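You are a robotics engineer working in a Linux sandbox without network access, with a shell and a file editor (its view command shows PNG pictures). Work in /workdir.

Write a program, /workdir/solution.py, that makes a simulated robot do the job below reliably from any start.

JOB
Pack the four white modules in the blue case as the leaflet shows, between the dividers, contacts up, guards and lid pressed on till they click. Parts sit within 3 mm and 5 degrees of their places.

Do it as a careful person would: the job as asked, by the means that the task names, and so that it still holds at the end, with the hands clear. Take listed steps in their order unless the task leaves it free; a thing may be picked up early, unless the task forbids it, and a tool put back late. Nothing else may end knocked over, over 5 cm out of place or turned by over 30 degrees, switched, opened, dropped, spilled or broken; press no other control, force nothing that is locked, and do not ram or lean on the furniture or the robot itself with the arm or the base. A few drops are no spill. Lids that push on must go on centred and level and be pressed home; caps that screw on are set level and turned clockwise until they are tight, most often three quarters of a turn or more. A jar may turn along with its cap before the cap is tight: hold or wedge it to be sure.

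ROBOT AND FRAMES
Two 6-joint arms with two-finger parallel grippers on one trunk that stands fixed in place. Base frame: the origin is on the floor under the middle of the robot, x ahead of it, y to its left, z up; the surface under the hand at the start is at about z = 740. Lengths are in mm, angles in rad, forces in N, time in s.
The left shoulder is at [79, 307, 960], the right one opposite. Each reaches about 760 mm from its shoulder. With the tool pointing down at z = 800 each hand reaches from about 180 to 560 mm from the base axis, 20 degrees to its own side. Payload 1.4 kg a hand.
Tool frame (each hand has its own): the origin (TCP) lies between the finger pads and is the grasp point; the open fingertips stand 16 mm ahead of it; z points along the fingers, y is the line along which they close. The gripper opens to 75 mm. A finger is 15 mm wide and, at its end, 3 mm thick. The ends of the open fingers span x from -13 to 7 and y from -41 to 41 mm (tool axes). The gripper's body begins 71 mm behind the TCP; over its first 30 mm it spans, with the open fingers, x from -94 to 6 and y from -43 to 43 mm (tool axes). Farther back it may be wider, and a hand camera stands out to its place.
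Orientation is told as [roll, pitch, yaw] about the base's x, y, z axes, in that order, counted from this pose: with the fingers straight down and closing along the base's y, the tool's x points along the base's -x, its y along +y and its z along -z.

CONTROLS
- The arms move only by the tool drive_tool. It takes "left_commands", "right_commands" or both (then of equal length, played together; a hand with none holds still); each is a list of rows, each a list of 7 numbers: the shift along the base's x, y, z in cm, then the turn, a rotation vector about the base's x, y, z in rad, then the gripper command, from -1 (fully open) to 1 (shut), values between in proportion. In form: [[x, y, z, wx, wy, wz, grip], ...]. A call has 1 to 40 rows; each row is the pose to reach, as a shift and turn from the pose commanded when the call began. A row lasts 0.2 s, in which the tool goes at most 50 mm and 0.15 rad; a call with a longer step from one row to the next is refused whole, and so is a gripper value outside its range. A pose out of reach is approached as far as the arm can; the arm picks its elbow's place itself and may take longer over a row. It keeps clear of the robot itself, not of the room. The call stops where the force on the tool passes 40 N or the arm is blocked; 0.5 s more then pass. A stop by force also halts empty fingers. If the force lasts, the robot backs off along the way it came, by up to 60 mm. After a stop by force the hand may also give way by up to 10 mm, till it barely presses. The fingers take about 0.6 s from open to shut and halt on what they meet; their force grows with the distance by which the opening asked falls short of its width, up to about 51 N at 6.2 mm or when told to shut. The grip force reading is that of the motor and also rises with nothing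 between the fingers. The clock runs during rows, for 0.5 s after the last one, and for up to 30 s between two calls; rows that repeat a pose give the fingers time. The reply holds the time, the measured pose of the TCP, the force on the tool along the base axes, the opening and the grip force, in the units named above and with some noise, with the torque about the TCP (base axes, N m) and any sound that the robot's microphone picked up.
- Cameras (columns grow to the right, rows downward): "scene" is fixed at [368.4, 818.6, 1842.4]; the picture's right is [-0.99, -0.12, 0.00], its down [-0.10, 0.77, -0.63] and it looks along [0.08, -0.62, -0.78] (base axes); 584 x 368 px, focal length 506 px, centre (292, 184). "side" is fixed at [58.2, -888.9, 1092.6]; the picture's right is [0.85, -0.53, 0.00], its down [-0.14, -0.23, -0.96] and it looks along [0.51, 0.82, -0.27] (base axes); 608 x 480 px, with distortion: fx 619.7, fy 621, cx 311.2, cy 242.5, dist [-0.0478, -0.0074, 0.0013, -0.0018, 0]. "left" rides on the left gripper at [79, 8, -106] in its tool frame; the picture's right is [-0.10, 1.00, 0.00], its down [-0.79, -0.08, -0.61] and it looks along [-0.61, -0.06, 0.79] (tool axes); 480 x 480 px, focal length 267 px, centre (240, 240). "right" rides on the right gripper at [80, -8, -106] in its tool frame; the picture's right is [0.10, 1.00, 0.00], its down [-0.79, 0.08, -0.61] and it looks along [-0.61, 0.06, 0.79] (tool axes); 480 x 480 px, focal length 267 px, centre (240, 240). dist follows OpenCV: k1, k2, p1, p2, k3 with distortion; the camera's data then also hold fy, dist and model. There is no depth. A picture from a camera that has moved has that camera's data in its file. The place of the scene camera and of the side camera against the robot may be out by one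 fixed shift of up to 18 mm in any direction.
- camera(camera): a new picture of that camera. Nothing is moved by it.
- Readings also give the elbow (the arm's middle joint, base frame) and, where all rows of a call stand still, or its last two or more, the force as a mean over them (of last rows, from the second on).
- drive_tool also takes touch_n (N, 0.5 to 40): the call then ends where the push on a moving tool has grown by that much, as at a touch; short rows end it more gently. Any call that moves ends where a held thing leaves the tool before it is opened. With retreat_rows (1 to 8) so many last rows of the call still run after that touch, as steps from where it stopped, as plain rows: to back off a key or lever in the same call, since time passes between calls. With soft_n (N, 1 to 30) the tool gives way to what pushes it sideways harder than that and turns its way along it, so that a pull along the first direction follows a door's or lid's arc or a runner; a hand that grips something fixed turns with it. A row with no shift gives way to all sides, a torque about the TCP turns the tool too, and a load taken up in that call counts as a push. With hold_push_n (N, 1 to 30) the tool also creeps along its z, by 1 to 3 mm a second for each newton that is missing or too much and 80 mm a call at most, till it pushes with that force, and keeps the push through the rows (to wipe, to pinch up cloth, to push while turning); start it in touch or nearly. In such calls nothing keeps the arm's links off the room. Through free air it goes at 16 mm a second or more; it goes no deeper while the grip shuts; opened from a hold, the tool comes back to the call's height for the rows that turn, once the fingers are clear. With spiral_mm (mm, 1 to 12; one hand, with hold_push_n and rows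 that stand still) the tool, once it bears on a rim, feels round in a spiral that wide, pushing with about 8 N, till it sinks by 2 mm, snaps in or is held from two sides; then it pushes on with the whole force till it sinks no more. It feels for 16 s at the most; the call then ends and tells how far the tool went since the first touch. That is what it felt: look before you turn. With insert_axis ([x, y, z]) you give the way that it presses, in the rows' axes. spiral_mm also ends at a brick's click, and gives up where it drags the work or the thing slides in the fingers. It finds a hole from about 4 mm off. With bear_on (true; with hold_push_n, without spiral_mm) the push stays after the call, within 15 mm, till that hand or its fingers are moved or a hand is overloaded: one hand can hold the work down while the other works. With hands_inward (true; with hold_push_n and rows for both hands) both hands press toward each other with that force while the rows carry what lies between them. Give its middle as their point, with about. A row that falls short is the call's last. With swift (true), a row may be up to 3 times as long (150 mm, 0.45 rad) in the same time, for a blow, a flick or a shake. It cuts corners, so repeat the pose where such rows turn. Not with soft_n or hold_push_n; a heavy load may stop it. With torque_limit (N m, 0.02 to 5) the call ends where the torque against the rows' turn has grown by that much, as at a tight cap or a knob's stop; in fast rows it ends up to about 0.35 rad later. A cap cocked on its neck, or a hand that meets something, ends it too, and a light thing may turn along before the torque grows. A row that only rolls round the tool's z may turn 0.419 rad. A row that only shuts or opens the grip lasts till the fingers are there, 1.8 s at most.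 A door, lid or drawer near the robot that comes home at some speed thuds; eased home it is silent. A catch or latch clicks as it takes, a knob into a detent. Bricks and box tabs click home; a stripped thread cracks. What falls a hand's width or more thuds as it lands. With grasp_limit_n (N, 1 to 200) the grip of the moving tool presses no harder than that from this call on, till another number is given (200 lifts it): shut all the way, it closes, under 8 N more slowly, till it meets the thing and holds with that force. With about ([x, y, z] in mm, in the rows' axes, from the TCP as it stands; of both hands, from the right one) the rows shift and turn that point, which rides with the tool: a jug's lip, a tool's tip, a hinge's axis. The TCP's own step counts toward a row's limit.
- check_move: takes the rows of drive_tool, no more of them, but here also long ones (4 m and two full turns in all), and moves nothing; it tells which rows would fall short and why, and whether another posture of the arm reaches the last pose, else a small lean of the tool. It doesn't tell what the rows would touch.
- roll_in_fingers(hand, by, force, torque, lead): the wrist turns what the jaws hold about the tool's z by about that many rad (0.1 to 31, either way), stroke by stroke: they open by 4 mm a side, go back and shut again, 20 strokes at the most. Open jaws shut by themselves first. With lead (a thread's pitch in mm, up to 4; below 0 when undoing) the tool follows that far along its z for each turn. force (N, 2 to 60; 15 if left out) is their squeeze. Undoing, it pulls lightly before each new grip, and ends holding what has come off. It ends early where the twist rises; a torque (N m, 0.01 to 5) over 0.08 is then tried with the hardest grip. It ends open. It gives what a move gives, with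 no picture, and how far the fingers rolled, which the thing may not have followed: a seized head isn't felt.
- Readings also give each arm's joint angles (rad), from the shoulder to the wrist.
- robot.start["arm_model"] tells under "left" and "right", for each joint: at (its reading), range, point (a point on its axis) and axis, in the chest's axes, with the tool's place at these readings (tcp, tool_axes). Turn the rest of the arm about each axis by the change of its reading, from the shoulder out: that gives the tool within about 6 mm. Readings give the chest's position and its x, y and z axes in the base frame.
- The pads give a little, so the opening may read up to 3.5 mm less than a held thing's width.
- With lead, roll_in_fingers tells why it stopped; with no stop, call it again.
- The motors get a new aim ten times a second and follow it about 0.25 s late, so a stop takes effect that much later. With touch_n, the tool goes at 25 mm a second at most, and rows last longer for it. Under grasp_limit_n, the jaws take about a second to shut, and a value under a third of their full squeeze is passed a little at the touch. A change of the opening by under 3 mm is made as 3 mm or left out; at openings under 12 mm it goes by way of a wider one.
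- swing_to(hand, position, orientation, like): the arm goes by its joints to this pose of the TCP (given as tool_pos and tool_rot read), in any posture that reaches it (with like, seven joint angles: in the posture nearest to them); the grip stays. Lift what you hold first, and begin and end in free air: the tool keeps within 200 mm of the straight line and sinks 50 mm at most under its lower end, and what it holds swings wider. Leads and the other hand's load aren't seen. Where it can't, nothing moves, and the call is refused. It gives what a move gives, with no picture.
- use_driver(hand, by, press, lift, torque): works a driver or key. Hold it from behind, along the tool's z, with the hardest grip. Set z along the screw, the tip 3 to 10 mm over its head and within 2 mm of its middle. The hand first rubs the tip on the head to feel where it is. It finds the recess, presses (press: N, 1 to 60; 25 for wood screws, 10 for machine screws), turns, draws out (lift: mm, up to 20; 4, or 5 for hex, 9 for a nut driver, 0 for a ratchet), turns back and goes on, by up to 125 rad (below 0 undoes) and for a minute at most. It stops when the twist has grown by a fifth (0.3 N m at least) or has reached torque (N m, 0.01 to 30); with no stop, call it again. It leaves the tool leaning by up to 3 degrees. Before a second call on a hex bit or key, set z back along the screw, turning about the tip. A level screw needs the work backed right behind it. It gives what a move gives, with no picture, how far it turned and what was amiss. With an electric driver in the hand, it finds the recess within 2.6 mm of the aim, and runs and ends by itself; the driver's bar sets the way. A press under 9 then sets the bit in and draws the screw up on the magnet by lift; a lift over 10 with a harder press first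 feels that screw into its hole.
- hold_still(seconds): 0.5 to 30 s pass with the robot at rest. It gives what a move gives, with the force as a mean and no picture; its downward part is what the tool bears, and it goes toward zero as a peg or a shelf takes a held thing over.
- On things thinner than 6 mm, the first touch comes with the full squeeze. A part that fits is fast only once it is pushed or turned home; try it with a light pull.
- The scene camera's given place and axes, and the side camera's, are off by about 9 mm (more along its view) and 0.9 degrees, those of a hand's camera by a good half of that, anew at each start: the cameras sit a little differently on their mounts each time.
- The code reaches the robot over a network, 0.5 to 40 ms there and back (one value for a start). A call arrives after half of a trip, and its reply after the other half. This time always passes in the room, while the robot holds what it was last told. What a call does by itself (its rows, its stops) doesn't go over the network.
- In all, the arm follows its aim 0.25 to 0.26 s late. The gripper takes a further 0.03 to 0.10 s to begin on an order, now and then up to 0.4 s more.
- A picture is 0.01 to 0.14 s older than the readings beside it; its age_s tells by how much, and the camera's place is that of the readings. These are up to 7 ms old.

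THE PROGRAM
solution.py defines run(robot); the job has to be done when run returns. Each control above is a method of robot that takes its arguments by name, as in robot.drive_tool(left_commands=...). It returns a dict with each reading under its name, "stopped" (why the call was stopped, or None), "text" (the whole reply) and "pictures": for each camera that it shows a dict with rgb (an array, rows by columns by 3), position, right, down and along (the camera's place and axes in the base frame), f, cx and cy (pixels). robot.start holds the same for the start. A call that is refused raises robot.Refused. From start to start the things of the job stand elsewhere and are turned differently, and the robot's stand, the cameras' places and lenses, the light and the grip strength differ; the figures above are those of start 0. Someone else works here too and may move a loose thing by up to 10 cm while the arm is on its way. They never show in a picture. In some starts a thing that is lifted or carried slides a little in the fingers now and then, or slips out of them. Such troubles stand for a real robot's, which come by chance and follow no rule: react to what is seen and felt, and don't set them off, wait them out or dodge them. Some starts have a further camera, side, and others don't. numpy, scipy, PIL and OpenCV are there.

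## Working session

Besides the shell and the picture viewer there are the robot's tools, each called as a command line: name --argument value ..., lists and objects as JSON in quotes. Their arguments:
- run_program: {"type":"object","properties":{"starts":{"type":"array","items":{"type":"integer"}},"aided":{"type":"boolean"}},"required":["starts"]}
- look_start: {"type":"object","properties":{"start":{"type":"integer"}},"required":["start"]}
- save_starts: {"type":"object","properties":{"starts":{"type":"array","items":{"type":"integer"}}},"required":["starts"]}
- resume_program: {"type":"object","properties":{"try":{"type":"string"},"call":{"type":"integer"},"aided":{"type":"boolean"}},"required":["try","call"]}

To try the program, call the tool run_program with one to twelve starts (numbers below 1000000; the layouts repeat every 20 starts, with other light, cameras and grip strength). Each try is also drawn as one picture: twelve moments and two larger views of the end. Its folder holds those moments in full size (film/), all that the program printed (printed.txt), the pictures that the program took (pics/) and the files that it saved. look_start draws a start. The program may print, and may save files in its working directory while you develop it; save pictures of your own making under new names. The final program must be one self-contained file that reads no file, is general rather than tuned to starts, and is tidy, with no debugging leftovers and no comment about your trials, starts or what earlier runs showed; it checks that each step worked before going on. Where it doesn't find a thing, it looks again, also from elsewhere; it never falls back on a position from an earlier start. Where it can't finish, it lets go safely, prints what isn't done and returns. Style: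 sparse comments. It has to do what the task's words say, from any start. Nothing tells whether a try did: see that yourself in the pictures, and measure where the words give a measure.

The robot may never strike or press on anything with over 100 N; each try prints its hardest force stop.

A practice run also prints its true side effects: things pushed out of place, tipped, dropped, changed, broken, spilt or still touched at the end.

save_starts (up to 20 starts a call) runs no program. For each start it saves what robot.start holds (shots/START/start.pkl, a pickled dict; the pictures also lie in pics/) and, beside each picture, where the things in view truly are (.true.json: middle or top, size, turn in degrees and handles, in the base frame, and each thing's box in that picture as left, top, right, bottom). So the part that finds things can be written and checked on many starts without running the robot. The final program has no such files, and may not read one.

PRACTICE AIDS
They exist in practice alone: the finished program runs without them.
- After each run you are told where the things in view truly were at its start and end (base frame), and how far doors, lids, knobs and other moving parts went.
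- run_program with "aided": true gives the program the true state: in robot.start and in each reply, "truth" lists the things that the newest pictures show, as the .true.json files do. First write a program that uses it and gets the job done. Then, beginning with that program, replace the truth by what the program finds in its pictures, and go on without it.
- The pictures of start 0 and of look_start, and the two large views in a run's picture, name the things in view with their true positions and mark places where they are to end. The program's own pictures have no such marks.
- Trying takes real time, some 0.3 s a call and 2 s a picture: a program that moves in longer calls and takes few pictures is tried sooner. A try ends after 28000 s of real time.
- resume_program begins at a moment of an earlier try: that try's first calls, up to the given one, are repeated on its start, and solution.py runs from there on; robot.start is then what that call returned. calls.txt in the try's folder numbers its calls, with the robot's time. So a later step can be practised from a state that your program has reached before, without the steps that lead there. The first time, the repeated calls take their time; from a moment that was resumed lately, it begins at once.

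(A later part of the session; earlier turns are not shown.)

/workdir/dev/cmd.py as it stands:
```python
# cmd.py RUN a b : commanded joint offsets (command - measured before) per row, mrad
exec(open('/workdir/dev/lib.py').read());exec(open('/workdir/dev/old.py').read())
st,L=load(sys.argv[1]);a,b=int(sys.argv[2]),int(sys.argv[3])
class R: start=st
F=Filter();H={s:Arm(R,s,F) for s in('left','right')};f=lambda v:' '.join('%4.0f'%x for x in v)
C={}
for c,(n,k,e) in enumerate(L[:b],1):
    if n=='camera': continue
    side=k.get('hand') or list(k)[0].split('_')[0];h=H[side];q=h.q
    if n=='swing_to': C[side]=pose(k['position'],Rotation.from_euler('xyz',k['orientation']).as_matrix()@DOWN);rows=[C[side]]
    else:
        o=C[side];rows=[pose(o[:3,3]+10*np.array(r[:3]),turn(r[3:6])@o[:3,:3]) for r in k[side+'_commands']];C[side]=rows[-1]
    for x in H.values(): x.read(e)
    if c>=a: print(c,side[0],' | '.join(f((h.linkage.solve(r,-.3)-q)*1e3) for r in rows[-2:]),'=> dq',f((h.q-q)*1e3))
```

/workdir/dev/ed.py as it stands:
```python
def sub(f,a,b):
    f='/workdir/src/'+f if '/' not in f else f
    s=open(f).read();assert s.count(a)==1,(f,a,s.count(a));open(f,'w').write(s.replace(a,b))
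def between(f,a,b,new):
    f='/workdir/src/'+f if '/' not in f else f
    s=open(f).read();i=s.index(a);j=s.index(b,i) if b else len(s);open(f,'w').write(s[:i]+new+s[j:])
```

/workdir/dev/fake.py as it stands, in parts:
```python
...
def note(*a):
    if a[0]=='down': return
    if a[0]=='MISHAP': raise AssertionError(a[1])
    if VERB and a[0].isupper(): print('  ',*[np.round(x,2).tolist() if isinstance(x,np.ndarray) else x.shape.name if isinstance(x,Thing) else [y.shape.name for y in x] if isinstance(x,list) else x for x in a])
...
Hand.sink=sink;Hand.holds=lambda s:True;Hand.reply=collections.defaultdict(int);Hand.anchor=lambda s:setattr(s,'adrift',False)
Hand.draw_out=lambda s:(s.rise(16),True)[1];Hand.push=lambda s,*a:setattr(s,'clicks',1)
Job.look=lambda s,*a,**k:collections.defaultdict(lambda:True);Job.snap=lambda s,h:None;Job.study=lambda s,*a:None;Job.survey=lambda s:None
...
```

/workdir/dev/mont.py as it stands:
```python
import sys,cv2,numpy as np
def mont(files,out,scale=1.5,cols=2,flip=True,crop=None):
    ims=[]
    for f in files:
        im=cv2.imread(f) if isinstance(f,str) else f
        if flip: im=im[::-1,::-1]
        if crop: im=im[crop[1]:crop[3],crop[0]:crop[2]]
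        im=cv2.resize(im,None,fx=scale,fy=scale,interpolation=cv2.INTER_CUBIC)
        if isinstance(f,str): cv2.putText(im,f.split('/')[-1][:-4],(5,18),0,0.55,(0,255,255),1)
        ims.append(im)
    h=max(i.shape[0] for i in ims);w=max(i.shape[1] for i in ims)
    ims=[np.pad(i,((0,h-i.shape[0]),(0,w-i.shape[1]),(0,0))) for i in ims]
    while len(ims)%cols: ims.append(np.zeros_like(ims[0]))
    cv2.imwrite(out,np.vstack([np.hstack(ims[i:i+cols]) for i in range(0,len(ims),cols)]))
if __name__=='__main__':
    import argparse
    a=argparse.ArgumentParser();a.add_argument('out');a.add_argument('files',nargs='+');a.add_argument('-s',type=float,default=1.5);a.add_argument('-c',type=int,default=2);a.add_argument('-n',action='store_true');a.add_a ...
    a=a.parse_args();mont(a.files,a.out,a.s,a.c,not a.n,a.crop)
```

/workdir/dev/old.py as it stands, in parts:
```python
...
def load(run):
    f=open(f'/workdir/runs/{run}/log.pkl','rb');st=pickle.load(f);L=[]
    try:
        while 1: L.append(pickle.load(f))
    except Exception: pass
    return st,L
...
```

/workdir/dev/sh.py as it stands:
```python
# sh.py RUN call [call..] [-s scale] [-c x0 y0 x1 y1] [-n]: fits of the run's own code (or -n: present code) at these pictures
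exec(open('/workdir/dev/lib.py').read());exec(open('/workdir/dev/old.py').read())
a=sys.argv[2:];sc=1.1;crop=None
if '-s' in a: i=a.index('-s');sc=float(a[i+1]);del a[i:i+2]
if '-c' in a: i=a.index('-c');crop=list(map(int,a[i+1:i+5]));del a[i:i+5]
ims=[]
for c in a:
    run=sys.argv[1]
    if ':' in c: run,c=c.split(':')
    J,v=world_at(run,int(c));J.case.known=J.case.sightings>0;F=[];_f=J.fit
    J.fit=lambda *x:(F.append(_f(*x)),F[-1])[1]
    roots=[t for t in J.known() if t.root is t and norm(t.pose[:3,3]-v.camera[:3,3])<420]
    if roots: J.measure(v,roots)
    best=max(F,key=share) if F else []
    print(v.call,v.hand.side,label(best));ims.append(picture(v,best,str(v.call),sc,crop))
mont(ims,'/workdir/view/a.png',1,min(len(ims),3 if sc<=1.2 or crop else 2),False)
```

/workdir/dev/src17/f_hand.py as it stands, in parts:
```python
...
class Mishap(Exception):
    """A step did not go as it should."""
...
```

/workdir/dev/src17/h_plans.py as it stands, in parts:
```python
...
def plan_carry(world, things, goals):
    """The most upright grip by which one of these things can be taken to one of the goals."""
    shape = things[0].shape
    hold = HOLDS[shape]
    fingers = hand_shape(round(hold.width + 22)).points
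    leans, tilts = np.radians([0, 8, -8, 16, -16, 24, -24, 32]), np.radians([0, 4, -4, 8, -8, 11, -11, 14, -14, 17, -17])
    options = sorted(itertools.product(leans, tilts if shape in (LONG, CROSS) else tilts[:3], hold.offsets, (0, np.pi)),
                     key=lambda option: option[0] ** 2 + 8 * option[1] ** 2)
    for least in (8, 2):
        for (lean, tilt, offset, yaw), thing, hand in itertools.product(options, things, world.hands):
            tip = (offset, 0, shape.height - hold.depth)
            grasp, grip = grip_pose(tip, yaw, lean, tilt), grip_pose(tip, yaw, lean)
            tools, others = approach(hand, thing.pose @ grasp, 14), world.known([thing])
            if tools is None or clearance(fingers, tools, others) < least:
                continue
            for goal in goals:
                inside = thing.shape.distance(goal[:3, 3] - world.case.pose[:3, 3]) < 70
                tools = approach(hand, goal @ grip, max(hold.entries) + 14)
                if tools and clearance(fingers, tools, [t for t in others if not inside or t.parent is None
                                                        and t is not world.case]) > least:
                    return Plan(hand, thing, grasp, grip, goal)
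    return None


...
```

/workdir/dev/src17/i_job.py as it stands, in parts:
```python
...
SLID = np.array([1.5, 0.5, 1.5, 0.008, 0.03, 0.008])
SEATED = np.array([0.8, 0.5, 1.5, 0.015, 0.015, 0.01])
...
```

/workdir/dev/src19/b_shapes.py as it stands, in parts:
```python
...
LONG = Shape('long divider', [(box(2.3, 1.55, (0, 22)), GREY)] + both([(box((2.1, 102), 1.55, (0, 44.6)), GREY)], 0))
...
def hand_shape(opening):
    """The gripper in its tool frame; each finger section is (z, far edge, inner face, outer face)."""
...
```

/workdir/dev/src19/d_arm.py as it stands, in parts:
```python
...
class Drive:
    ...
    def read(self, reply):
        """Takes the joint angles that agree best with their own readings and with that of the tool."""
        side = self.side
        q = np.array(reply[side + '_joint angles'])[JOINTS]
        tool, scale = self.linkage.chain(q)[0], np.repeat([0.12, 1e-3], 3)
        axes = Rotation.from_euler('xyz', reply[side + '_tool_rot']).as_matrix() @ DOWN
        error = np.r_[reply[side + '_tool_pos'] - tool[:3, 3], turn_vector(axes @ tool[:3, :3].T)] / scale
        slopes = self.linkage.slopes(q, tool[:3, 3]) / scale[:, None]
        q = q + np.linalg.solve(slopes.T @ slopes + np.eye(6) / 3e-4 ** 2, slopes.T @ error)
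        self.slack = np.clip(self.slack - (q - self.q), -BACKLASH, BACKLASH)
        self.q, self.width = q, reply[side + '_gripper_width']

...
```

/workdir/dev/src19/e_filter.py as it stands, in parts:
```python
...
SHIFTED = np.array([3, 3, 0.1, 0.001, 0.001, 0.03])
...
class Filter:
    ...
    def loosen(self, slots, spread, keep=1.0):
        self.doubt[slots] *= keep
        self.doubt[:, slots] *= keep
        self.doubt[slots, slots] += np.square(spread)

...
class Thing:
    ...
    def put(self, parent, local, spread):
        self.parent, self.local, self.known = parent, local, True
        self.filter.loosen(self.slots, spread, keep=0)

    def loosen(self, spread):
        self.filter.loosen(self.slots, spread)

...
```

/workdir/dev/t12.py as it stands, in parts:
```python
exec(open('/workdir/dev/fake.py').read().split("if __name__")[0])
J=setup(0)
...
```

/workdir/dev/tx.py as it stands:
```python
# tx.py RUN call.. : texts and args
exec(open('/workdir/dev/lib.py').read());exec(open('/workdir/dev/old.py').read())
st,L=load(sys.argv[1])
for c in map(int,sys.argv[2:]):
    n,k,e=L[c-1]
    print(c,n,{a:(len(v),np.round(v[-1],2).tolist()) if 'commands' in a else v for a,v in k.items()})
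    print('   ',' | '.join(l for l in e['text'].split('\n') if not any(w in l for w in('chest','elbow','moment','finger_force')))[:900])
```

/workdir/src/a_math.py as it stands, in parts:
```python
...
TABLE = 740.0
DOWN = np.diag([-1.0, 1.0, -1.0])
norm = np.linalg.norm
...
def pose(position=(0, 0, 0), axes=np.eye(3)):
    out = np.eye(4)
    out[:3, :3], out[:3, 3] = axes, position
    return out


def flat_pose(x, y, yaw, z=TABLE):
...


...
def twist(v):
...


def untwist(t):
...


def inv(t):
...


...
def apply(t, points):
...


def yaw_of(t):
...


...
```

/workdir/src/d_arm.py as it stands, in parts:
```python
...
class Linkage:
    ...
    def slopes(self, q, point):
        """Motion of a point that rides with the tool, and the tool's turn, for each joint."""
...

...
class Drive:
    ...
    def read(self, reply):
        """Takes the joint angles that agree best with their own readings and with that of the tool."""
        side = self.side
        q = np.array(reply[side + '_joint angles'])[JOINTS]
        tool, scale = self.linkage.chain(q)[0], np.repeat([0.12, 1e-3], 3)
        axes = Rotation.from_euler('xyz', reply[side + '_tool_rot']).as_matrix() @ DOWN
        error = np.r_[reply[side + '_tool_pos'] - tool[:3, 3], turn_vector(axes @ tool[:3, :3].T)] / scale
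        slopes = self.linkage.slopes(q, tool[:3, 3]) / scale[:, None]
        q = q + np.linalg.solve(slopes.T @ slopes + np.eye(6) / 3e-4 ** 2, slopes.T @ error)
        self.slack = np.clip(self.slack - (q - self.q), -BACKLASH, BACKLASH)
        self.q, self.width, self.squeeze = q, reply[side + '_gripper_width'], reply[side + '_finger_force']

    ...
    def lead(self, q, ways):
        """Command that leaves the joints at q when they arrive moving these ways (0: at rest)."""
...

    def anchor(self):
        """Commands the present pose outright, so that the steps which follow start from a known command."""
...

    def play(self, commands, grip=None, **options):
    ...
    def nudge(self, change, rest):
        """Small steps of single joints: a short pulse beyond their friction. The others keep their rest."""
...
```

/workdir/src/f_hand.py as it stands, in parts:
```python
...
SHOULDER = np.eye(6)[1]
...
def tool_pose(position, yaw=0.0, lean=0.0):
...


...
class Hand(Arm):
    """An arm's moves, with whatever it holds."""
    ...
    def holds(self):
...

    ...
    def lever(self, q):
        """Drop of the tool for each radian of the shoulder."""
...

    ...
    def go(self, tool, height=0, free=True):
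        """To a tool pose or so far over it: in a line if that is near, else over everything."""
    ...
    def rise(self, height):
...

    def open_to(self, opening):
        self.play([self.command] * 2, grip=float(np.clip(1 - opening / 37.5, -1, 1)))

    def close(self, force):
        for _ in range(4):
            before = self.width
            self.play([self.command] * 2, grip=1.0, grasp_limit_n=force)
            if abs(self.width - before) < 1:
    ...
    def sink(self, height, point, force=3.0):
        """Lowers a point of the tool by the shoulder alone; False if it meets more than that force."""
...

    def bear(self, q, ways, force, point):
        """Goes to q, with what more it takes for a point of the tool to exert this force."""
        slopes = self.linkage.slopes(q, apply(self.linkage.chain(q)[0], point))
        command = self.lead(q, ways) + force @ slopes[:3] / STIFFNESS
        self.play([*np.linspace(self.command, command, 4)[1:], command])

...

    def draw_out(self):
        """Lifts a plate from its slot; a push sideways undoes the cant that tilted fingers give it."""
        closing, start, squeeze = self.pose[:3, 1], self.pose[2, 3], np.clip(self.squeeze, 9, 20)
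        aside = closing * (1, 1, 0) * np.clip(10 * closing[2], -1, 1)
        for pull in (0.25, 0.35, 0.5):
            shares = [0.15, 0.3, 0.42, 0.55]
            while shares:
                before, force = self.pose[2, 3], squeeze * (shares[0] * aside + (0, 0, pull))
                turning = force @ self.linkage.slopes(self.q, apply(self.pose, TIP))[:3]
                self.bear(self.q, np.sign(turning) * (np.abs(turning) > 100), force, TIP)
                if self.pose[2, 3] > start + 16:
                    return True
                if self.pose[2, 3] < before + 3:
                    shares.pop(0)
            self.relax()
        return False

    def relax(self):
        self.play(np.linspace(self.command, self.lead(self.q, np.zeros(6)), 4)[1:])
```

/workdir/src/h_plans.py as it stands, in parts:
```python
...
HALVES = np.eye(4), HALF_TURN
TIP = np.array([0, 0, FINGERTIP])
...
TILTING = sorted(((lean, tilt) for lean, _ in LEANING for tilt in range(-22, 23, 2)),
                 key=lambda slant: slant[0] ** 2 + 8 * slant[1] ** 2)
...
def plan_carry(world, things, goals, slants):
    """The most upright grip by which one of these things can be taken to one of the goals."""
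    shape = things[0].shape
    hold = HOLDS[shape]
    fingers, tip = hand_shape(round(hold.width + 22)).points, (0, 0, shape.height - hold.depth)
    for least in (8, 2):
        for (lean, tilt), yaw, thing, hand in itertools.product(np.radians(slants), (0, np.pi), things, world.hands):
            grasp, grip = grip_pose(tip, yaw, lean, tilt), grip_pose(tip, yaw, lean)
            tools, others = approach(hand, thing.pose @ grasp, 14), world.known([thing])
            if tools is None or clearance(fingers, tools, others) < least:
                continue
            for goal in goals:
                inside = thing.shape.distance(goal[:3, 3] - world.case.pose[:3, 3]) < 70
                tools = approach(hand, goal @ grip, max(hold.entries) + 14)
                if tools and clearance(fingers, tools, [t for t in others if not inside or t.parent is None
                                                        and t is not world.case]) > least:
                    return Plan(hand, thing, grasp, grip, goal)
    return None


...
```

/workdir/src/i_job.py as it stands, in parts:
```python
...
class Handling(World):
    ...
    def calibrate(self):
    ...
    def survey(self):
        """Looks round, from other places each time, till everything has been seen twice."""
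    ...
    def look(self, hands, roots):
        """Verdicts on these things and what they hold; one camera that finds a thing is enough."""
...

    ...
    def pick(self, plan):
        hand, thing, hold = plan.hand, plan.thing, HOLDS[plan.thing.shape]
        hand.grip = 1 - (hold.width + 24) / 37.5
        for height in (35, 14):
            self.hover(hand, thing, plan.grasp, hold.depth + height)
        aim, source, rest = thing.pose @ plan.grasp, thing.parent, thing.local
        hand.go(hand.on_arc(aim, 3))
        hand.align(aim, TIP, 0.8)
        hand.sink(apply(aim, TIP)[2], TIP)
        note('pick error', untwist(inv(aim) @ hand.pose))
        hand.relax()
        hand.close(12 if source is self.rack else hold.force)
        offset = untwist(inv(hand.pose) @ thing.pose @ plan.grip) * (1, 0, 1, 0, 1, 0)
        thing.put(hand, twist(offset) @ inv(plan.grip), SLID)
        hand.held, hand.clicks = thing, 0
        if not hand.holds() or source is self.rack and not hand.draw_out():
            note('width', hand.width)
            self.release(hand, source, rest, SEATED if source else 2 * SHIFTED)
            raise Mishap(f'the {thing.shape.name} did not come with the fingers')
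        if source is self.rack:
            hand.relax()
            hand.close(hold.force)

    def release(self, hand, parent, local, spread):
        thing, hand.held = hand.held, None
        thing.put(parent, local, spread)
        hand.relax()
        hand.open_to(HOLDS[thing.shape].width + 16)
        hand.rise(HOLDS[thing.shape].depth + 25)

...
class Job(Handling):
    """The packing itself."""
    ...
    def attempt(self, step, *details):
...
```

```bash
cd /workdir; cat > /tmp/e.py <<'E'
exec(open('/workdir/dev/ed.py').read())
between('f_hand.py','    def draw_out(self):','    def relax(self):','''    def draw_out(self):
        """Lifts a plate from its slot; a push sideways eases the cant that tilted fingers give it."""
        closing, start = self.pose[:3, 1], self.pose[2, 3]
        aside = closing * (1, 1, 0) * np.clip(10 * closing[2], -1, 1)
        forces = [push * aside + (0, 0, pull) for push, pull in ((1, 3.5), (1.5, 4.5), (2.3, 4.5), (1, 6), (2, 6), (1, 7.5))]
        while forces and self.holds() and self.pose[2, 3] < start + 16:
            before, turning = self.pose[2, 3], forces[0] @ self.linkage.slopes(self.q, apply(self.pose, TIP))[:3]
            try:
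                self.bear(self.q, np.sign(turning) * (np.abs(turning) > 100), forces[0], TIP)
            except Mishap:
                self.anchor()
            if self.pose[2, 3] < before + 3:
                forces.pop(0)
        return bool(forces) and self.holds()

''')
sub('f_hand.py','''    def open_to(self, opening):
        self.play([self.command] * 2, grip=float(np.clip(1 - opening / 37.5, -1, 1)))

    def close(self, force):
        for _ in range(4):
            before = self.width
            self.play([self.command] * 2, grip=1.0, grasp_limit_n=force)''','''    def open_to(self, opening):
        self.play([self.command] * 2, grip=float(np.clip(1 - opening / 37.5, -1, 1)))

    def close(self, force, opening=0.0):
        for _ in range(4):
            before = self.width
            self.play([self.command] * 2, grip=1 - opening / 37.5, grasp_limit_n=force)''')
sub('f_hand.py','''    def bear(self, q,''','''    def level(self, height, point):
        for _ in range(5):
            over = apply(self.pose, point)[2] - height
            if abs(over) > 0.8:
                self.nudge(SHOULDER * over / self.lever(self.q), self.lead(self.q, np.zeros(6)))

    def bear(self, q,''')
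sub('d_arm.py',"self.q, self.width, self.squeeze = q, reply[side + '_gripper_width'], reply[side + '_finger_force']","self.q, self.width = q, reply[side + '_gripper_width']")
sub('i_job.py','''        note('pick error', untwist(inv(aim) @ hand.pose))
        hand.relax()
        hand.close(12 if source is self.rack else hold.force)
''','''        if source is self.rack:
            hand.level(apply(aim, TIP)[2], TIP)
        note('pick error', untwist(inv(aim) @ hand.pose))
        hand.relax()
        hand.close(*((200, 2.2) if source is self.rack else (hold.force,)))
''')
sub('h_plans.py','''    fingers, tip = hand_shape(round(hold.width + 22)).points, (0, 0, shape.height - hold.depth)
''','''    fingers = hand_shape(round(hold.width + 22)).points
''')
sub('h_plans.py','''            grasp, grip = grip_pose''','''            # Tilted fingers wedge a plate in its slot, the more the deeper they hold it.
            tip = (0, 0, shape.height - hold.depth + (thing.parent is world.rack) * min(35 * abs(tilt), 5))
            grasp, grip = grip_pose''')
E
python3 /tmp/e.py; cat > dev/x3.py <<'E'
_bear=Hand.bear
def bear(s,q,w,f,p):
    z=s.pose[:3,3];_bear(s,q,w,f,p);note('bear',f[[0,2]],s.pose[:3,3]-z,s.width,s.reply[s.side+'_finger_force'])
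Hand.bear=bear
def work(s):
    s.calibrate();s.survey()
    def one(t,sl,y):
        h=s.left
        if not h.held:
            plan=plan_carry(s,[t],[flat_pose(370,0,np.pi/2,745)@h for h in HALVES],sl)
            note('PACK',plan.hand.side,plan.thing.pose[:3,3],round(np.degrees(np.arcsin(plan.grasp[2,1]))))
            s.pick(plan);h=plan.hand;s.g=plan.grip
        h.go(tool_pose((y,470,850),np.pi/2*np.sign(yaw_of(h.pose@pose(0,DOWN)))));t.loosen(SLID);v=s.look([h],[t]);note('DROP',v[t],untwist(t.local@s.g))
        h.sink(TABLE+5,t.local[:3,3]);h.held=None;s.things.remove(t);h.open_to(60);h.rise(60)
    c,n,f=s.things[3:6]
    for a in((f,TILTING,420),(n,TILTING,360),(c,[(0,-16),(0,16)],300)):
        try: s.attempt(one,*a)
        except Mishap as e: note('FAILED',e)
Job.work=work
E
python3 dev/build.py x3.py,rec.py; python3 dev/fake.py 0 5
```

```text
0 ok gap 17 aside 1 drag 2 blind 0 6s lL0/6 lL8/14 mR8/0 gL8/0 gL16/0
5 ok gap 14 aside 2 drag 2 blind 0 7s gL8/0 gL16/2 lL0/8 lL32/12 mR8/0 gL8/0 gL16/0
```

run_program --starts '[65,76,79,78]' --aided true

```text
start 65: the program ran to its end; ended at 198 s after 118 calls; force stops 0; side effects: none; picture: runs/023_start65/film.png
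truly, at the start (base frame, mm): transit case middle [573.0, -143.0, 764.0], turned 50.0 degrees; long divider middle [595.0, 130.0, 771.0], turned -90.0 degrees; long divider middle [640.0, 130.0, 771.0], turned -90.0 degrees; cross divider middle [550.0, 130.0, 771.0], turned -90.0 degrees; white module middle [392.0, -251.0, 772.0], turned 9.0 degrees; white module middle [441.0, -363.0, 772.0], turned -22.0 degrees; white module middle [465.0, -458.0, 772.0], turned 17.0 degrees; white module middle [494.0, -569.0, 772.0], turned 11.0 degrees; contact guard middle [361.0, -108.0, 746.0], turned -1.0 degrees; contact guard middle [536.0, 31.0, 746.0], turned -8.0 degrees; contact guard middle [363.0, 141.0, 746.0], turned 21.0 degrees; contact guard middle [445.0, 167.0, 746.0], turned -46.0 degrees; case lid middle [604.0, -395.0, 773.0], turned -91.0 degrees
truly, at the end (base frame, mm): transit case middle [573.0, -143.0, 764.0], turned 50.0 degrees; long divider middle [373.0, 457.0, 741.0], turned -87.0 degrees; long divider middle [425.0, 461.0, 741.0], turned -89.0 degrees; cross divider middle [574.0, 113.0, 763.0], turned -96.0 degrees; white module middle [392.0, -251.0, 772.0], turned 9.0 degrees; white module middle [441.0, -363.0, 772.0], turned -22.0 degrees; white module middle [465.0, -458.0, 772.0], turned 17.0 degrees; white module middle [494.0, -569.0, 772.0], turned 11.0 degrees; contact guard middle [361.0, -108.0, 746.0], turned -1.0 degrees; contact guard middle [536.0, 31.0, 746.0], turned -8.0 degrees; contact guard middle [363.0, 141.0, 746.0], turned 21.0 degrees; contact guard middle [445.0, 167.0, 746.0], turned -46.0 degrees; case lid middle [604.0, -395.0, 773.0], turned -91.0 degrees

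start 76: the program ran to its end; ended at 206 s after 125 calls; force stops 0; side effects: none; picture: runs/023_start76/film.png
truly, at the start (base frame, mm): transit case middle [532.0, -99.0, 764.0], turned -90.0 degrees; long divider middle [595.0, 180.0, 771.0], turned -90.0 degrees; long divider middle [640.0, 180.0, 771.0], turned -90.0 degrees; cross divider middle [550.0, 180.0, 771.0], turned -90.0 degrees; white module middle [543.0, -248.0, 772.0], turned 3.0 degrees; white module middle [429.0, -293.0, 772.0], turned -8.0 degrees; white module middle [460.0, -396.0, 772.0], turned -6.0 degrees; white module middle [429.0, -485.0, 772.0], turned 124.0 degrees; contact guard middle [387.0, -2.0, 746.0], turned -29.0 degrees; contact guard middle [356.0, 134.0, 746.0], turned -38.0 degrees; contact guard middle [347.0, 209.0, 746.0], turned -2.0 degrees; contact guard middle [461.0, 195.0, 746.0], turned 35.0 degrees; case lid middle [700.0, -373.0, 773.0], turned -94.0 degrees
truly, at the end (base frame, mm): transit case middle [532.0, -99.0, 764.0], turned -90.0 degrees; long divider middle [356.0, 467.0, 741.0], turned -90.0 degrees; long divider middle [432.0, 470.0, 741.0], turned -90.0 degrees; cross divider middle [564.0, 174.0, 763.0], turned -85.0 degrees; white module middle [543.0, -248.0, 772.0], turned 3.0 degrees; white module middle [429.0, -293.0, 772.0], turned -8.0 degrees; white module middle [460.0, -396.0, 772.0], turned -6.0 degrees; white module middle [429.0, -485.0, 772.0], turned 124.0 degrees; contact guard middle [387.0, -2.0, 746.0], turned -29.0 degrees; contact guard middle [356.0, 134.0, 746.0], turned -38.0 degrees; contact guard middle [347.0, 209.0, 746.0], turned -2.0 degrees; contact guard middle [461.0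, 195.0, 746.0], turned 35.0 degrees; case lid middle [700.0, -373.0, 773.0], turned -94.0 degrees

start 79: the program ran to its end; ended at 223 s after 142 calls; force stops 0; side effects: none; picture: runs/023_start79/film.png
truly, at the start (base frame, mm): transit case middle [540.0, -85.0, 764.0], turned -83.0 degrees; long divider middle [595.0, 180.0, 771.0], turned -90.0 degrees; long divider middle [640.0, 180.0, 771.0], turned -90.0 degrees; cross divider middle [550.0, 180.0, 771.0], turned -90.0 degrees; white module middle [420.0, -258.0, 772.0], turned -33.0 degrees; white module middle [497.0, -340.0, 772.0], turned -1.0 degrees; white module middle [479.0, -414.0, 772.0], turned -10.0 degrees; white module middle [529.0, -493.0, 772.0], turned 14.0 degrees; contact guard middle [385.0, -18.0, 746.0], turned 11.0 degrees; contact guard middle [412.0, 93.0, 746.0], turned 15.0 degrees; contact guard middle [407.0, 230.0, 746.0], turned 7.0 degrees; contact guard middle [461.0, 299.0, 746.0], turned 8.0 degrees; case lid middle [673.0, -381.0, 773.0], turned -80.0 degrees
truly, at the end (base frame, mm): transit case middle [540.0, -85.0, 764.0], turned -83.0 degrees; long divider middle [363.0, 465.0, 744.0], turned -88.0 degrees; long divider middle [392.0, 463.0, 741.0], turned -88.0 degrees; cross divider middle [566.0, 171.0, 759.0], turned -90.0 degrees; white module middle [420.0, -258.0, 772.0], turned -33.0 degrees; white module middle [497.0, -340.0, 772.0], turned -1.0 degrees; white module middle [479.0, -414.0, 772.0], turned -10.0 degrees; white module middle [529.0, -493.0, 772.0], turned 14.0 degrees; contact guard middle [385.0, -18.0, 746.0], turned 11.0 degrees; contact guard middle [412.0, 93.0, 746.0], turned 15.0 degrees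; contact guard middle [407.0, 230.0, 746.0], turned 7.0 degrees; contact guard middle [461.0, 299.0, 746.0], turned 8.0 degrees; case lid middle [673.0, -381.0, 773.0], turned -80.0 degrees

start 78: the program ran to its end; ended at 410 s after 204 calls; force stops 0; side effects: none; picture: runs/023_start78/film.png
truly, at the start (base frame, mm): transit case middle [581.0, -82.0, 764.0], turned -161.0 degrees; long divider middle [595.0, 180.0, 771.0], turned -90.0 degrees; long divider middle [640.0, 180.0, 771.0], turned -90.0 degrees; cross divider middle [550.0, 180.0, 771.0], turned -90.0 degrees; white module middle [387.0, -217.0, 772.0], turned -2.0 degrees; white module middle [385.0, -335.0, 772.0], turned -35.0 degrees; white module middle [433.0, -415.0, 772.0], turned -7.0 degrees; white module middle [393.0, -494.0, 772.0], turned -24.0 degrees; contact guard middle [399.0, -44.0, 746.0], turned -34.0 degrees; contact guard middle [381.0, 33.0, 746.0], turned 26.0 degrees; contact guard middle [387.0, 149.0, 746.0], turned -4.0 degrees; contact guard middle [462.0, 285.0, 746.0], turned 168.0 degrees; case lid middle [624.0, -341.0, 773.0], turned -97.0 degrees
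truly, at the end (base frame, mm): transit case middle [581.0, -82.0, 764.0], turned -161.0 degrees; long divider middle [342.0, 458.0, 741.0], turned -89.0 degrees; long divider middle [431.0, 479.0, 741.0], turned -92.0 degrees; cross divider middle [566.0, 171.0, 759.0], turned -90.0 degrees; white module middle [387.0, -217.0, 772.0], turned -2.0 degrees; white module middle [385.0, -335.0, 772.0], turned -35.0 degrees; white module middle [433.0, -415.0, 772.0], turned -7.0 degrees; white module middle [393.0, -494.0, 772.0], turned -24.0 degrees; contact guard middle [399.0, -44.0, 746.0], turned -34.0 degrees; contact guard middle [381.0, 33.0, 746.0], turned 26.0 degrees; contact guard middle [387.0, 149.0, 746.0], turned -4.0 degrees; contact guard middle [462.0, 285.0, 746.0], turned 168.0 degrees; case lid middle [624.0, -341.0, 773.0], turned -97.0 degrees; leaflet middle [883.0, -89.0, 873.0], turned -72.0 degrees
```

```bash
cd /workdir; for r in runs/023_*; do echo == $r; grep -E "PACK|pick error|bear|STOPPED|DROP|width|MISHAP|FAILED|Error" $r/notes.txt | cut -c1-130; done
```

```text
== runs/023_start65
22 PACK left [642.4  128.88 748.37] -16
33 pick error [-0.22  1.42 -0.56 -0.01  0.    0.  ]
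37 bear [0.96 3.5 ] [ 0.44 -2.61 10.04] 3.70 15.60
38 bear [0.96 3.5 ] [13.96 -4.53 21.52] 2.60 10.20
42 DROP True [ 0.89 -0.01  0.19  0.01 -0.01  0.01]
52 PACK left [597.67 127.21 748.21] -8
63 pick error [-0.33  1.53  0.49 -0.01  0.   -0.01]
67 bear [0.99 3.5 ] [ 1.41 -2.81  7.14] 3.00 8.00
68 bear [0.99 3.5 ] [ 1.   -2.61  7.37] 3.30 9.60
69 bear [0.99 3.5 ] [17.54 -5.98 26.01] 3.00 6.40
74 DROP True [ 0.82 -0.12 -0.38 -0.   -0.01  0.01]
84 PACK left [551.96 127.09 748.9 ] -16
95 pick error [ 0.17 -0.15  0.1   0.   -0.    0.  ]
99 bear [0.96 3.5 ] [0.59 0.15 1.34] 3.70 13.40
100 bear [1.45 4.5 ] [ 1.91 -1.92  8.04] 4.10 13.40
101 STOPPED stopped in row 4 (left hand): the held thing left the tool; the commanded pose is now the measured one
102 STOPPED stopped (left hand): the held thing left the tool; the commanded pose is now the measured one
102 MISHAP the left arm did not get to its aim
108 DROP False [-1.98  0.    0.05  0.    0.15  0.  ]
== runs/023_start76
20 PACK left [638.19 176.78 748.15] -14
22 MISHAP the left arm cannot reach its aim
22 PACK left [643.26 169.36 748.16] -16
43 pick error [-0.5   5.4   0.22 -0.01  0.    0.  ]
47 bear [0.96 3.5 ] [2.14 0.13 1.83] 4.20 12.80
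48 bear [1.44 4.5 ] [ 1.37 -1.5   5.57] 4.50 13.90
49 bear [1.44 4.5 ] [ 1.48 -1.24  4.33] 4.50 14.20
50 bear [1.44 4.5 ] [ 1.39 -1.38  3.3 ] 4.60 14.30
51 bear [1.44 4.5 ] [25.81 -5.25 29.75] 2.80 5.20
55 DROP True [ 0.83  0.44  0.21  0.01 -0.02 -0.  ]
65 PACK left [599.01 168.12 748.09] -6
75 pick error [ 0.31 -1.44 -0.62  0.    0.   -0.  ]
79 bear [0.83 3.5 ] [ 3.22 -1.52  7.62] 3.50 7.40
80 bear [0.83 3.5 ] [ 2.7  -1.53  8.69] 3.80 9.30
85 DROP True [-0.2   0.23  0.5   0.01 -0.01 -0.  ]
95 PACK left [552.93 169.93 748.81] -16
103 pick error [-0.34 -0.32  0.45  0.    0.    0.01]
107 bear [0.96 3.5 ] [ 2.8  -1.08  4.18] 4.10 12.70
108 bear [0.96 3.5 ] [ 6.86 -3.27  8.22] 4.10 12.20
109 STOPPED stopped in row 4 (left hand): the held thing left the tool; the commanded pose is now the measured one
115 DROP True [ 2.91  0.88  1.16  0.01 -0.02  0.01]
== runs/023_start78
24 PACK left [643.89 169.61 748.32] -16
36 pick error [-0.76  0.62  0.28  0.    0.    0.  ]
40 bear [0.96 3.5 ] [ 1.28 -0.4   1.15] 4.60 18.40
41 bear [1.44 4.5 ] [0.68 0.48 0.75] 4.60 18.20
42 bear [2.21 4.5 ] [ 1.18 -0.11  0.14] 4.60 18.60
43 bear [0.96 6.  ] [-0.19 -0.1   0.16] 4.60 18.30
44 bear [1.92 6.  ] [0.7  0.07 0.31] 4.60 17.70
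45 bear [0.96 7.5 ] [ 0.09 -0.03  0.19] 4.60 18.40
45 width 4.60
48 MISHAP the long divider did not come with the fingers
48 PACK left [645.8  167.12 748.49] -16
61 pick error [-0.7  -0.15 -0.45  0.01  0.01  0.  ]
65 bear [0.96 3.5 ] [ 1.98 -0.45  2.17] 4.10 15.80
66 bear [1.44 4.5 ] [0.49 0.41 0.56] 4.10 15.70
67 bear [2.21 4.5 ] [ 0.25 -3.88 11.21] 4.10 15.10
68 bear [2.21 4.5 ] [27.01 -7.18 42.64] 2.90 7.90
72 DROP True [-0.26  0.21  1.55  0.01 -0.03 -0.  ]
82 PACK left [600.63 167.61 748.14] -8
95 pick error [-1.91  6.35  0.76 -0.02  0.   -0.  ]
99 bear [0.99 3.5 ] [1.64 0.16 0.88] 3.20 7.00
100 bear [1.49 4.5 ] [ 1.01 -1.56  5.21] 3.20 7.10
101 bear [1.49 4.5 ] [ 0.02 -2.31  4.29] 3.20 7.30
102 bear [1.49 4.5 ] [15.6  -6.01 19.6 ] 2.90 4.70
107 DROP True [ 1.51 -0.05 -1.75  0.   -0.01 -0.  ]
117 PACK left [555.02 168.49 748.82] -16
125 pick error [-0.57  0.   -0.41 -0.   -0.    0.  ]
129 bear [0.97 3.5 ] [0.43 0.06 0.97] 3.80 13.70
130 bear [1.45 4.5 ] [ 1.28 -2.84  5.61] 3.50 12.30
131 bear [1.45 4.5 ] [ 3.94 -3.62  9.38] 3.50 12.50
132 STOPPED stopped in row 3 (left hand): the held thing left the tool; the commanded pose is now the measured one
133 width 1.20
136 MISHAP the cross divider did not come with the fingers
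138 PACK left [555.15 168.59 748.9 ] -16
142 MISHAP the cross divider is not where it was
154 PACK left [557.16 170.95 747.99] -16
158 MISHAP the cross divider is not where it was
162 PACK left [555.47 168.13 748.17] -16
166 MISHAP the cross divider is not where it was
176 PACK left [555.51 168.71 748.13] -16
180 MISHAP the cross divider is not where it was
192 PACK left [556.93 170.   747.99] -16
196 MISHAP the cross divider is not where it was
200 PACK left [555.34 167.56 748.12] -16
204 MISHAP the cross divider is not where it was
204 FAILED the cross divider is not where it was
== runs/023_start79
20 PACK left [652.43 168.47 748.56] -18
34 pick error [-0.53  7.35  3.53 -0.02 -0.01  0.  ]
38 bear [0.95 3.5 ] [2.79 0.22 1.81] 5.00 32.10
39 bear [1.43 4.5 ] [ 1.84 -0.32  0.91] 5.00 32.20
40 bear [2.19 4.5 ] [ 2.01 -0.5   0.1 ] 5.00 31.80
41 bear [0.95 6.  ] [ 0.03 -0.16  0.36] 5.00 32.00
42 bear [1.91 6.  ] [ 0.88 -0.26 -0.52] 5.00 31.40
43 bear [0.95 7.5 ] [-2.86  0.76 -4.87] 5.00 31.60
43 width 5.00
46 MISHAP the long divider did not come with the fingers
46 PACK left [654.95 166.68 748.93] -18
53 pick error [ 0.58 -1.03  0.   -0.   -0.    0.  ]
57 bear [0.95 3.5 ] [ 2.12 -3.63 10.7 ] 4.10 17.80
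58 bear [0.95 3.5 ] [16.99 -5.68 27.13] 2.90 4.80
62 DROP True [-0.93  0.35  2.71  0.02 -0.01  0.  ]
72 PACK left [610.16 167.49 748.78] -8
83 pick error [ 0.94 -6.77  0.67  0.03  0.    0.01]
87 STOPPED stopped in row 4 (left hand): the held thing left the tool; the commanded pose is now the measured one
89 bear [0.99 3.5 ] [16.63 -5.91 27.17] 2.20 52.00
94 DROP True [-0.53  0.11 -0.1   0.01 -0.01  0.  ]
106 PACK left [565.34 169.49 749.34] -16
120 pick error [-0.4  -0.48 -0.23  0.   -0.   -0.  ]
124 bear [0.96 3.5 ] [ 2.32 -2.47  5.44] 3.60 11.30
125 bear [0.96 3.5 ] [ 7.44 -3.77 11.86] 3.40 10.80
126 STOPPED stopped in row 2 (left hand): the held thing left the tool; the commanded pose is now the measured one
126 MISHAP the left arm did not get to its aim
132 DROP False [-1.85  0.    0.89  0.    0.14  0.  ]
```

```bash
cd /workdir; python3 dev/cmd.py 023_start79 76 84 | cut -c1-150; python3 dev/cmd.py 023_start76 30 44 | cut -c1-150;python3 dev/tx.py 023_start79 86 87 88 | cut -c1-330; python3 dev/sh.py 023_start76 115 023_start79:132
```

```text
77 l   -2   28   43  -72   16    1 |   -2   28   43  -72   16    1 => dq   -1   12   21  -43    7   -2
78 l    0   17  -10   -7   -0    0 |    0   28  -10   -7   -0    0 => dq   -1  -10   22  -19   -2   -0
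79 l    0   49  -10   -7   -0    0 |    0   10  -10   -7   -0    0 => dq    3   -4   13  -14    0    0
80 l    0   53  -10   -7   -0    0 |    0    8  -10   -7   -0    0 => dq    1    7   -9   -4   -0   -0
81 l    0   58  -10   -7   -0    0 |    0    7  -10   -7   -0    0 => dq   -0    6    4   -7    0    0
82 l    0   56  -10   -7   -0    0 |    0   -0  -10   -7   -0    0 => dq   -0    3    9  -10    0   -0
83 l    0   53  -10   -7   -0    0 |    0   -8  -10   -7   -0    0 => dq    0    3   -2   -6   -0    0
84 l   -0  -11   -9   -5   -0    0 |    0  -11  -10   -7   -0    0 => dq   -0    0   -1    0    0   -0
30 l    1    1  -15   13   -0   -2 |    1    1  -15   -2   -0   -2 => dq   -0    4  -10    5    0    0
31 l    1   -3   -4   18   -1   -2 |    1   -3   -4    2   -1   -2 => dq    1    3  -13    7    0    0
32 l    0   -6    8   24   -1   -2 |    0   -6    8    5   -1   -2 => dq    0   -3    5    3    0   -0
33 l   -0   -3    3   20   -1   -2 |   -0   -3    3   -2   -1   -2 => dq   -0    2   -3    2   -0    0
34 l   -0   -5    6   23   -0   -2 |   -0   -5    6   -2   -0   -2 => dq    1   -2    3    2   -0   -0
35 l   -0   19    4   -7   -0   -2 |   -0   31    4   -7   -0   -2 => dq   -0    6    4   -0    0    0
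36 l   -0   31    0   -6   -1   -2 |   -0   36    0   -6   -1   -2 => dq   -1   12   -2   -2    0    0
37 l    1   26    2   -5   -1   -2 |    1   29    2   -5   -1   -2 => dq    1    2    4   -3    0   -0
38 l    0   29   -2   -2   -1   -2 |    0   30   -2   -2   -1   -2 => dq    0   -4   16   -6   -0    0
39 l   -0  -25    4   -7   -0   -2 |   -0   -4    4   -7   -0   -2 => dq   -0    2   19   -8   -0   -0
40 l   -0  -45    4   -7   -0   -2 |   -0  -15    4   -7   -0   -2 => dq   -1   -7    9   -9    0   -0
41 l   -0  -49    4   -7   -0   -2 |   -0  -12    4   -7   -0   -2 => dq   -0   -2   12   -5   -0    0
42 l   -0  -63    4   -7   -0   -2 |   -0  -17    4   -7   -0   -2 => dq   -1   -9    9   -5   -0   -0
43 l   -0  -63    4   -7   -0   -2 |   -0  -12    4   -7   -0   -2 => dq   -0  -14   12   -4   -0    0
44 l   -0   -0    0   -5   -0   -2 |   -0   -1    4   -7   -0   -2 => dq   -0   -1    7   -5    0   -0
86 drive_tool {'left_commands': (2, [0.0, 0.0, 0.0, 0.0, 0.0, 0.0, 0.94]), 'grasp_limit_n': 200}
    time_s: 141.8 | left_tool_pos: [598.1, 183.0, 803.3] | left_tool_rot: [-0.08, 0.215, 1.545] | left_force: [-1.1, 0.2, 0.0] | left_mean force: [-1.51, 0.23, -0.21] | left_gripper_width: 3.4 | left_joint angles: [0.073, 1.237, 0.0, 0.639, 1.173, 1.361, 1.635] | right_tool_pos: [345.3, -510.9, 1030.3] | right_tool_rot: [0.014, 
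87 drive_tool {'left_commands': (4, [1.51, -0.31, 4.01, -0.05, -0.08, 0.0, 0.94])}
    time_s: 144.3 | left_tool_pos: [594.1, 181.0, 814.6] | left_tool_rot: [-0.063, 0.236, 1.545] | left_force: [-0.7, -0.2, 0.0] | left_gripper_width: 2.2 | left_joint angles: [0.072, 1.236, 0.0, 0.602, 1.227, 1.339, 1.632] | right_tool_pos: [345.3, -510.9, 1030.3] | right_tool_rot: [0.012, -0.433, -0.239] | right_force: [0.8, 0
88 swing_to {'hand': 'left', 'position': [594.1556561552002, 180.76733084923967, 814.7050550556983], 'orientation': [-0.06328481097422112, 0.2352379064759238, 1.5445097010144835], 'like': [0.07122716020168614, 1.2364296369123462, 0.0, 0.6023053772510462, 1.2271368534529632, 1.3391997945350336, 1.6320292253866255]}
    time_s: 145.0 | left_tool_pos: [593.6, 180.8, 814.4] | left_tool_rot: [-0.063, 0.236, 1.545] | left_force: [-1.0, 0.2, -0.6] | left_gripper_width: 2.2 | left_joint angles: [0.072, 1.236, 0.0, 0.606, 1.225, 1.339, 1.632] | right_tool_pos: [345.3, -510.9, 1030.3] | right_tool_rot: [0.012, -0.433, -0.239] | right_force: [-0.1, 
115 left cr45/54
132 left cr0/58
```

View /workdir/view/a.png

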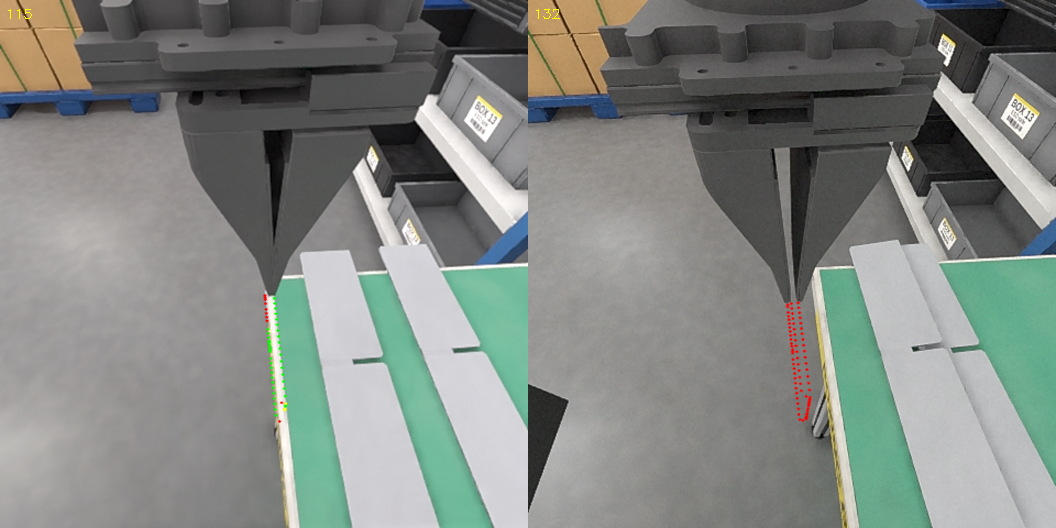

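```bash
cd /workdir; python3 - <<'E'
exec(open('/workdir/dev/lib.py').read());exec(open('/workdir/dev/old.py').read())
for run,a,b in(('65',97,105),('76',105,113),('78',127,134),('79',85,91),('79',122,129)):
    st,L=load('023_start'+run);print(run)
    for c in range(a,b):
        n,k,e=L[c-1]
        if n!='camera': print(' ',c,n,k.get('grasp_limit_n',''),e['time_s'],e['left_tool_pos'],np.round(e['left_tool_rot'],2),e['left_gripper_width'],e['left_finger_force'],(e['stopped'] or '')[:50],re.findall('heard.*',e['text']))
E
```

```text
65
  97 drive_tool 200 166.2 [546.2, 132.0, 800.3] [-0.2  0.   1.6] 3.7 12.8  []
  98 drive_tool 200 167.2 [546.2, 132.0, 800.3] [-0.2  0.   1.6] 3.7 13.1  []
  99 drive_tool  168.5 [547.7, 132.8, 802.1] [-0.2  0.   1.6] 3.7 13.4  []
  100 drive_tool  169.8 [549.3, 131.1, 809.8] [-0.3  0.   1.6] 4.1 13.4  []
  101 drive_tool  172.0 [575.9, 125.1, 838.7] [-0.4  0.1  1.6] 1.5 0.0 stopped in row 4 (left hand): the held thing left  []
  102 swing_to  172.7 [575.5, 124.5, 838.1] [-0.4  0.1  1.6] 1.5 0.1 stopped (left hand): the held thing left the tool; []
  103 drive_tool  174.2 [575.0, 124.6, 861.0] [-0.4  0.1  1.6] 1.5 0.0  []
  104 swing_to  174.9 [574.2, 124.6, 859.9] [-0.4  0.1  1.6] 1.5 0.1  []
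76
  105 drive_tool 200 176.3 [546.8, 180.2, 797.4] [-0.2 -0.   1.6] 3.8 10.9  []
  106 drive_tool 200 177.2 [546.8, 180.2, 797.4] [-0.2 -0.   1.6] 3.8 11.8  []
  107 drive_tool  178.6 [549.9, 180.1, 801.9] [-0.3 -0.   1.6] 4.1 12.7  []
  108 drive_tool  179.9 [556.9, 176.9, 809.9] [-0.3 -0.   1.6] 4.1 12.2  []
  109 drive_tool  180.9 [580.5, 171.6, 831.4] [-0.4  0.   1.6] 1.5 0.0 stopped in row 4 (left hand): the held thing left  []
  110 swing_to  181.7 [579.9, 171.3, 830.6] [-0.4  0.   1.6] 1.5 0.1  []
  111 drive_tool  182.8 [580.0, 171.1, 830.6] [-0.4  0.   1.6] 1.5 0.0  []
  112 drive_tool 60 183.8 [580.1, 171.1, 830.7] [-0.4  0.   1.6] 0.0 40.1  []
78
  127 drive_tool 200 212.1 [542.9, 179.0, 797.4] [-0.2 -0.   1.5] 3.8 12.5  []
  128 drive_tool 200 213.1 [542.8, 179.0, 797.4] [-0.2 -0.   1.5] 3.8 13.4  []
  129 drive_tool  214.4 [544.3, 180.2, 798.6] [-0.2 -0.   1.5] 3.8 13.7  []
  130 drive_tool  215.8 [545.6, 177.6, 804.0] [-0.2  0.   1.5] 3.5 12.3  []
  131 drive_tool  217.1 [550.1, 174.0, 813.6] [-0.3  0.   1.5] 3.5 12.5  []
  132 drive_tool  218.2 [571.2, 167.9, 834.7] [-0.4  0.1  1.5] 1.2 0.1 stopped in row 3 (left hand): the held thing left  []
  133 swing_to  219.0 [571.2, 167.2, 834.1] [-0.4  0.1  1.5] 1.2 0.0  []
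79
  85 drive_tool 200 140.8 [598.1, 183.0, 803.3] [-0.1  0.2  1.5] 3.4 10.1  []
  86 drive_tool 200 141.8 [598.1, 183.0, 803.3] [-0.1  0.2  1.5] 3.4 10.2  []
  87 drive_tool  144.3 [594.1, 181.0, 814.6] [-0.1  0.2  1.5] 2.2 52.3 stopped in row 4 (left hand): the held thing left  []
  88 swing_to  145.0 [593.6, 180.8, 814.4] [-0.1  0.2  1.5] 2.2 51.9  []
  89 drive_tool  146.3 [611.3, 176.1, 840.7] [-0.2  0.3  1.5] 2.2 52.0  []
  90 drive_tool  147.4 [613.3, 175.5, 844.9] [-0.2  0.3  1.5] 2.2 51.5  []
79
  122 drive_tool 200 194.3 [543.7, 183.9, 799.1] [-0.2  0.1  1.6] 3.4 10.8  []
  123 drive_tool 200 195.2 [543.7, 183.9, 799.1] [-0.2  0.1  1.6] 3.4 10.8  []
  124 drive_tool  196.6 [546.6, 181.7, 804.8] [-0.2  0.1  1.6] 3.6 11.3  []
  125 drive_tool  197.9 [555.1, 178.4, 816.5] [-0.2  0.1  1.6] 3.4 10.8  []
  126 drive_tool  198.5 [564.5, 177.1, 823.3] [-0.3  0.1  1.5] 2.9 0.2 stopped in row 2 (left hand): the held thing left  []
  127 drive_tool  200.1 [568.9, 175.7, 850.2] [-0.3  0.1  1.5] 2.9 0.0  []
  128 swing_to  200.8 [568.4, 175.7, 849.7] [-0.3  0.1  1.5] 2.9 0.1  []
```

```bash
cd /workdir; cat > /tmp/e.py <<'E'
exec(open('/workdir/dev/ed.py').read())
between('f_hand.py','    def draw_out(self):','    def relax(self):','''    def draw_out(self, force):
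        """Lifts a plate from its slot in a light grip; a push sideways eases the cant that tilted fingers give it."""
        closing, start, effort = self.pose[:3, 1], self.pose[2, 3], 0
        aside = closing * (1, 1, 0) * np.clip(10 * closing[2], -1, 1)
        efforts = [push * aside + (0, 0, pull) for push, pull in ((0, 4), (0.8, 4.5), (1.6, 4.5), (0.8, 6), (2.2, 5), (1.6, 7))]
        self.close(200, 1.3 + 0.7 * norm(aside))
        while effort < len(efforts) and self.pose[2, 3] < start + 15:
            before, turning = self.pose[2, 3], efforts[effort] @ self.linkage.slopes(self.q, apply(self.pose, TIP))[:3]
            with contextlib.suppress(Mishap):
                if self.adrift:
                    self.anchor()
                self.bear(self.q, np.sign(turning) * (np.abs(turning) > 100), efforts[effort], TIP)
            effort = effort + 1 if self.pose[2, 3] < before + 3 else max(effort - 2, 0)
        if effort < len(efforts):
            self.relax()
            self.close(force)
        return effort < len(efforts) and self.holds()

''')
between('f_hand.py','    def level(self','    def bear(self','''    def level(self, height, point):
        rest = self.lead(self.q, np.zeros(6))
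        for _ in range(5):
            over = apply(self.pose, point)[2] - height
            if abs(over) < 0.8:
                return
            self.nudge(SHOULDER * over / self.lever(self.q), rest)

''')
between('i_job.py','''        hand.close(*((200''','''    def release(self''','''        if source is not self.rack:
            hand.close(hold.force)
        offset = untwist(inv(hand.pose) @ thing.pose @ plan.grip) * (1, 0, 1, 0, 1, 0)
        thing.put(hand, twist(offset) @ inv(plan.grip), SLID)
        hand.held, hand.clicks = thing, 0
        if not (hand.draw_out(hold.force) if source is self.rack else hand.holds()):
            note('width', hand.width)
            self.release(hand, source, rest, SEATED if source else 2 * SHIFTED)
            raise Mishap(f'the {thing.shape.name} did not come with the fingers')

''')
sub('h_plans.py','min(35 * abs(tilt), 5)','min(32 * abs(tilt), 4.5)')
sub('i_job.py','''            for _ in range(4):
                plan = plan_carry(self, things''','''            if shape is LONG:
                things = [max(things, key=lambda thing: thing.pose[0, 3])]
            for _ in range(4):
                plan = plan_carry(self, things''')
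sub('/workdir/dev/fake.py','lambda s:(s.rise(16),True)[1]','lambda s,f:(s.rise(16),True)[1];Hand.level=lambda *a:None')
sub('/workdir/dev/x3.py','(c,[(0,-16),(0,16)],300)','(c,TILTING,330)')
E
python3 /tmp/e.py; python3 dev/build.py x3.py,rec.py; python3 dev/fake.py 0 5 6
```

```text
0 ok gap 17 aside 1 drag 2 blind 0 7s lL0/16 lL8/4 mR8/0 gL8/0 gL16/0
5 ok gap 14 aside 2 drag 2 blind 0 8s gL8/0 gL16/2 lL0/18 lL16/8 mR8/0 gL8/0 gL16/0
6 ok gap 16 aside 2 drag 2 blind 0 8s gL8/0 gL8/0
```

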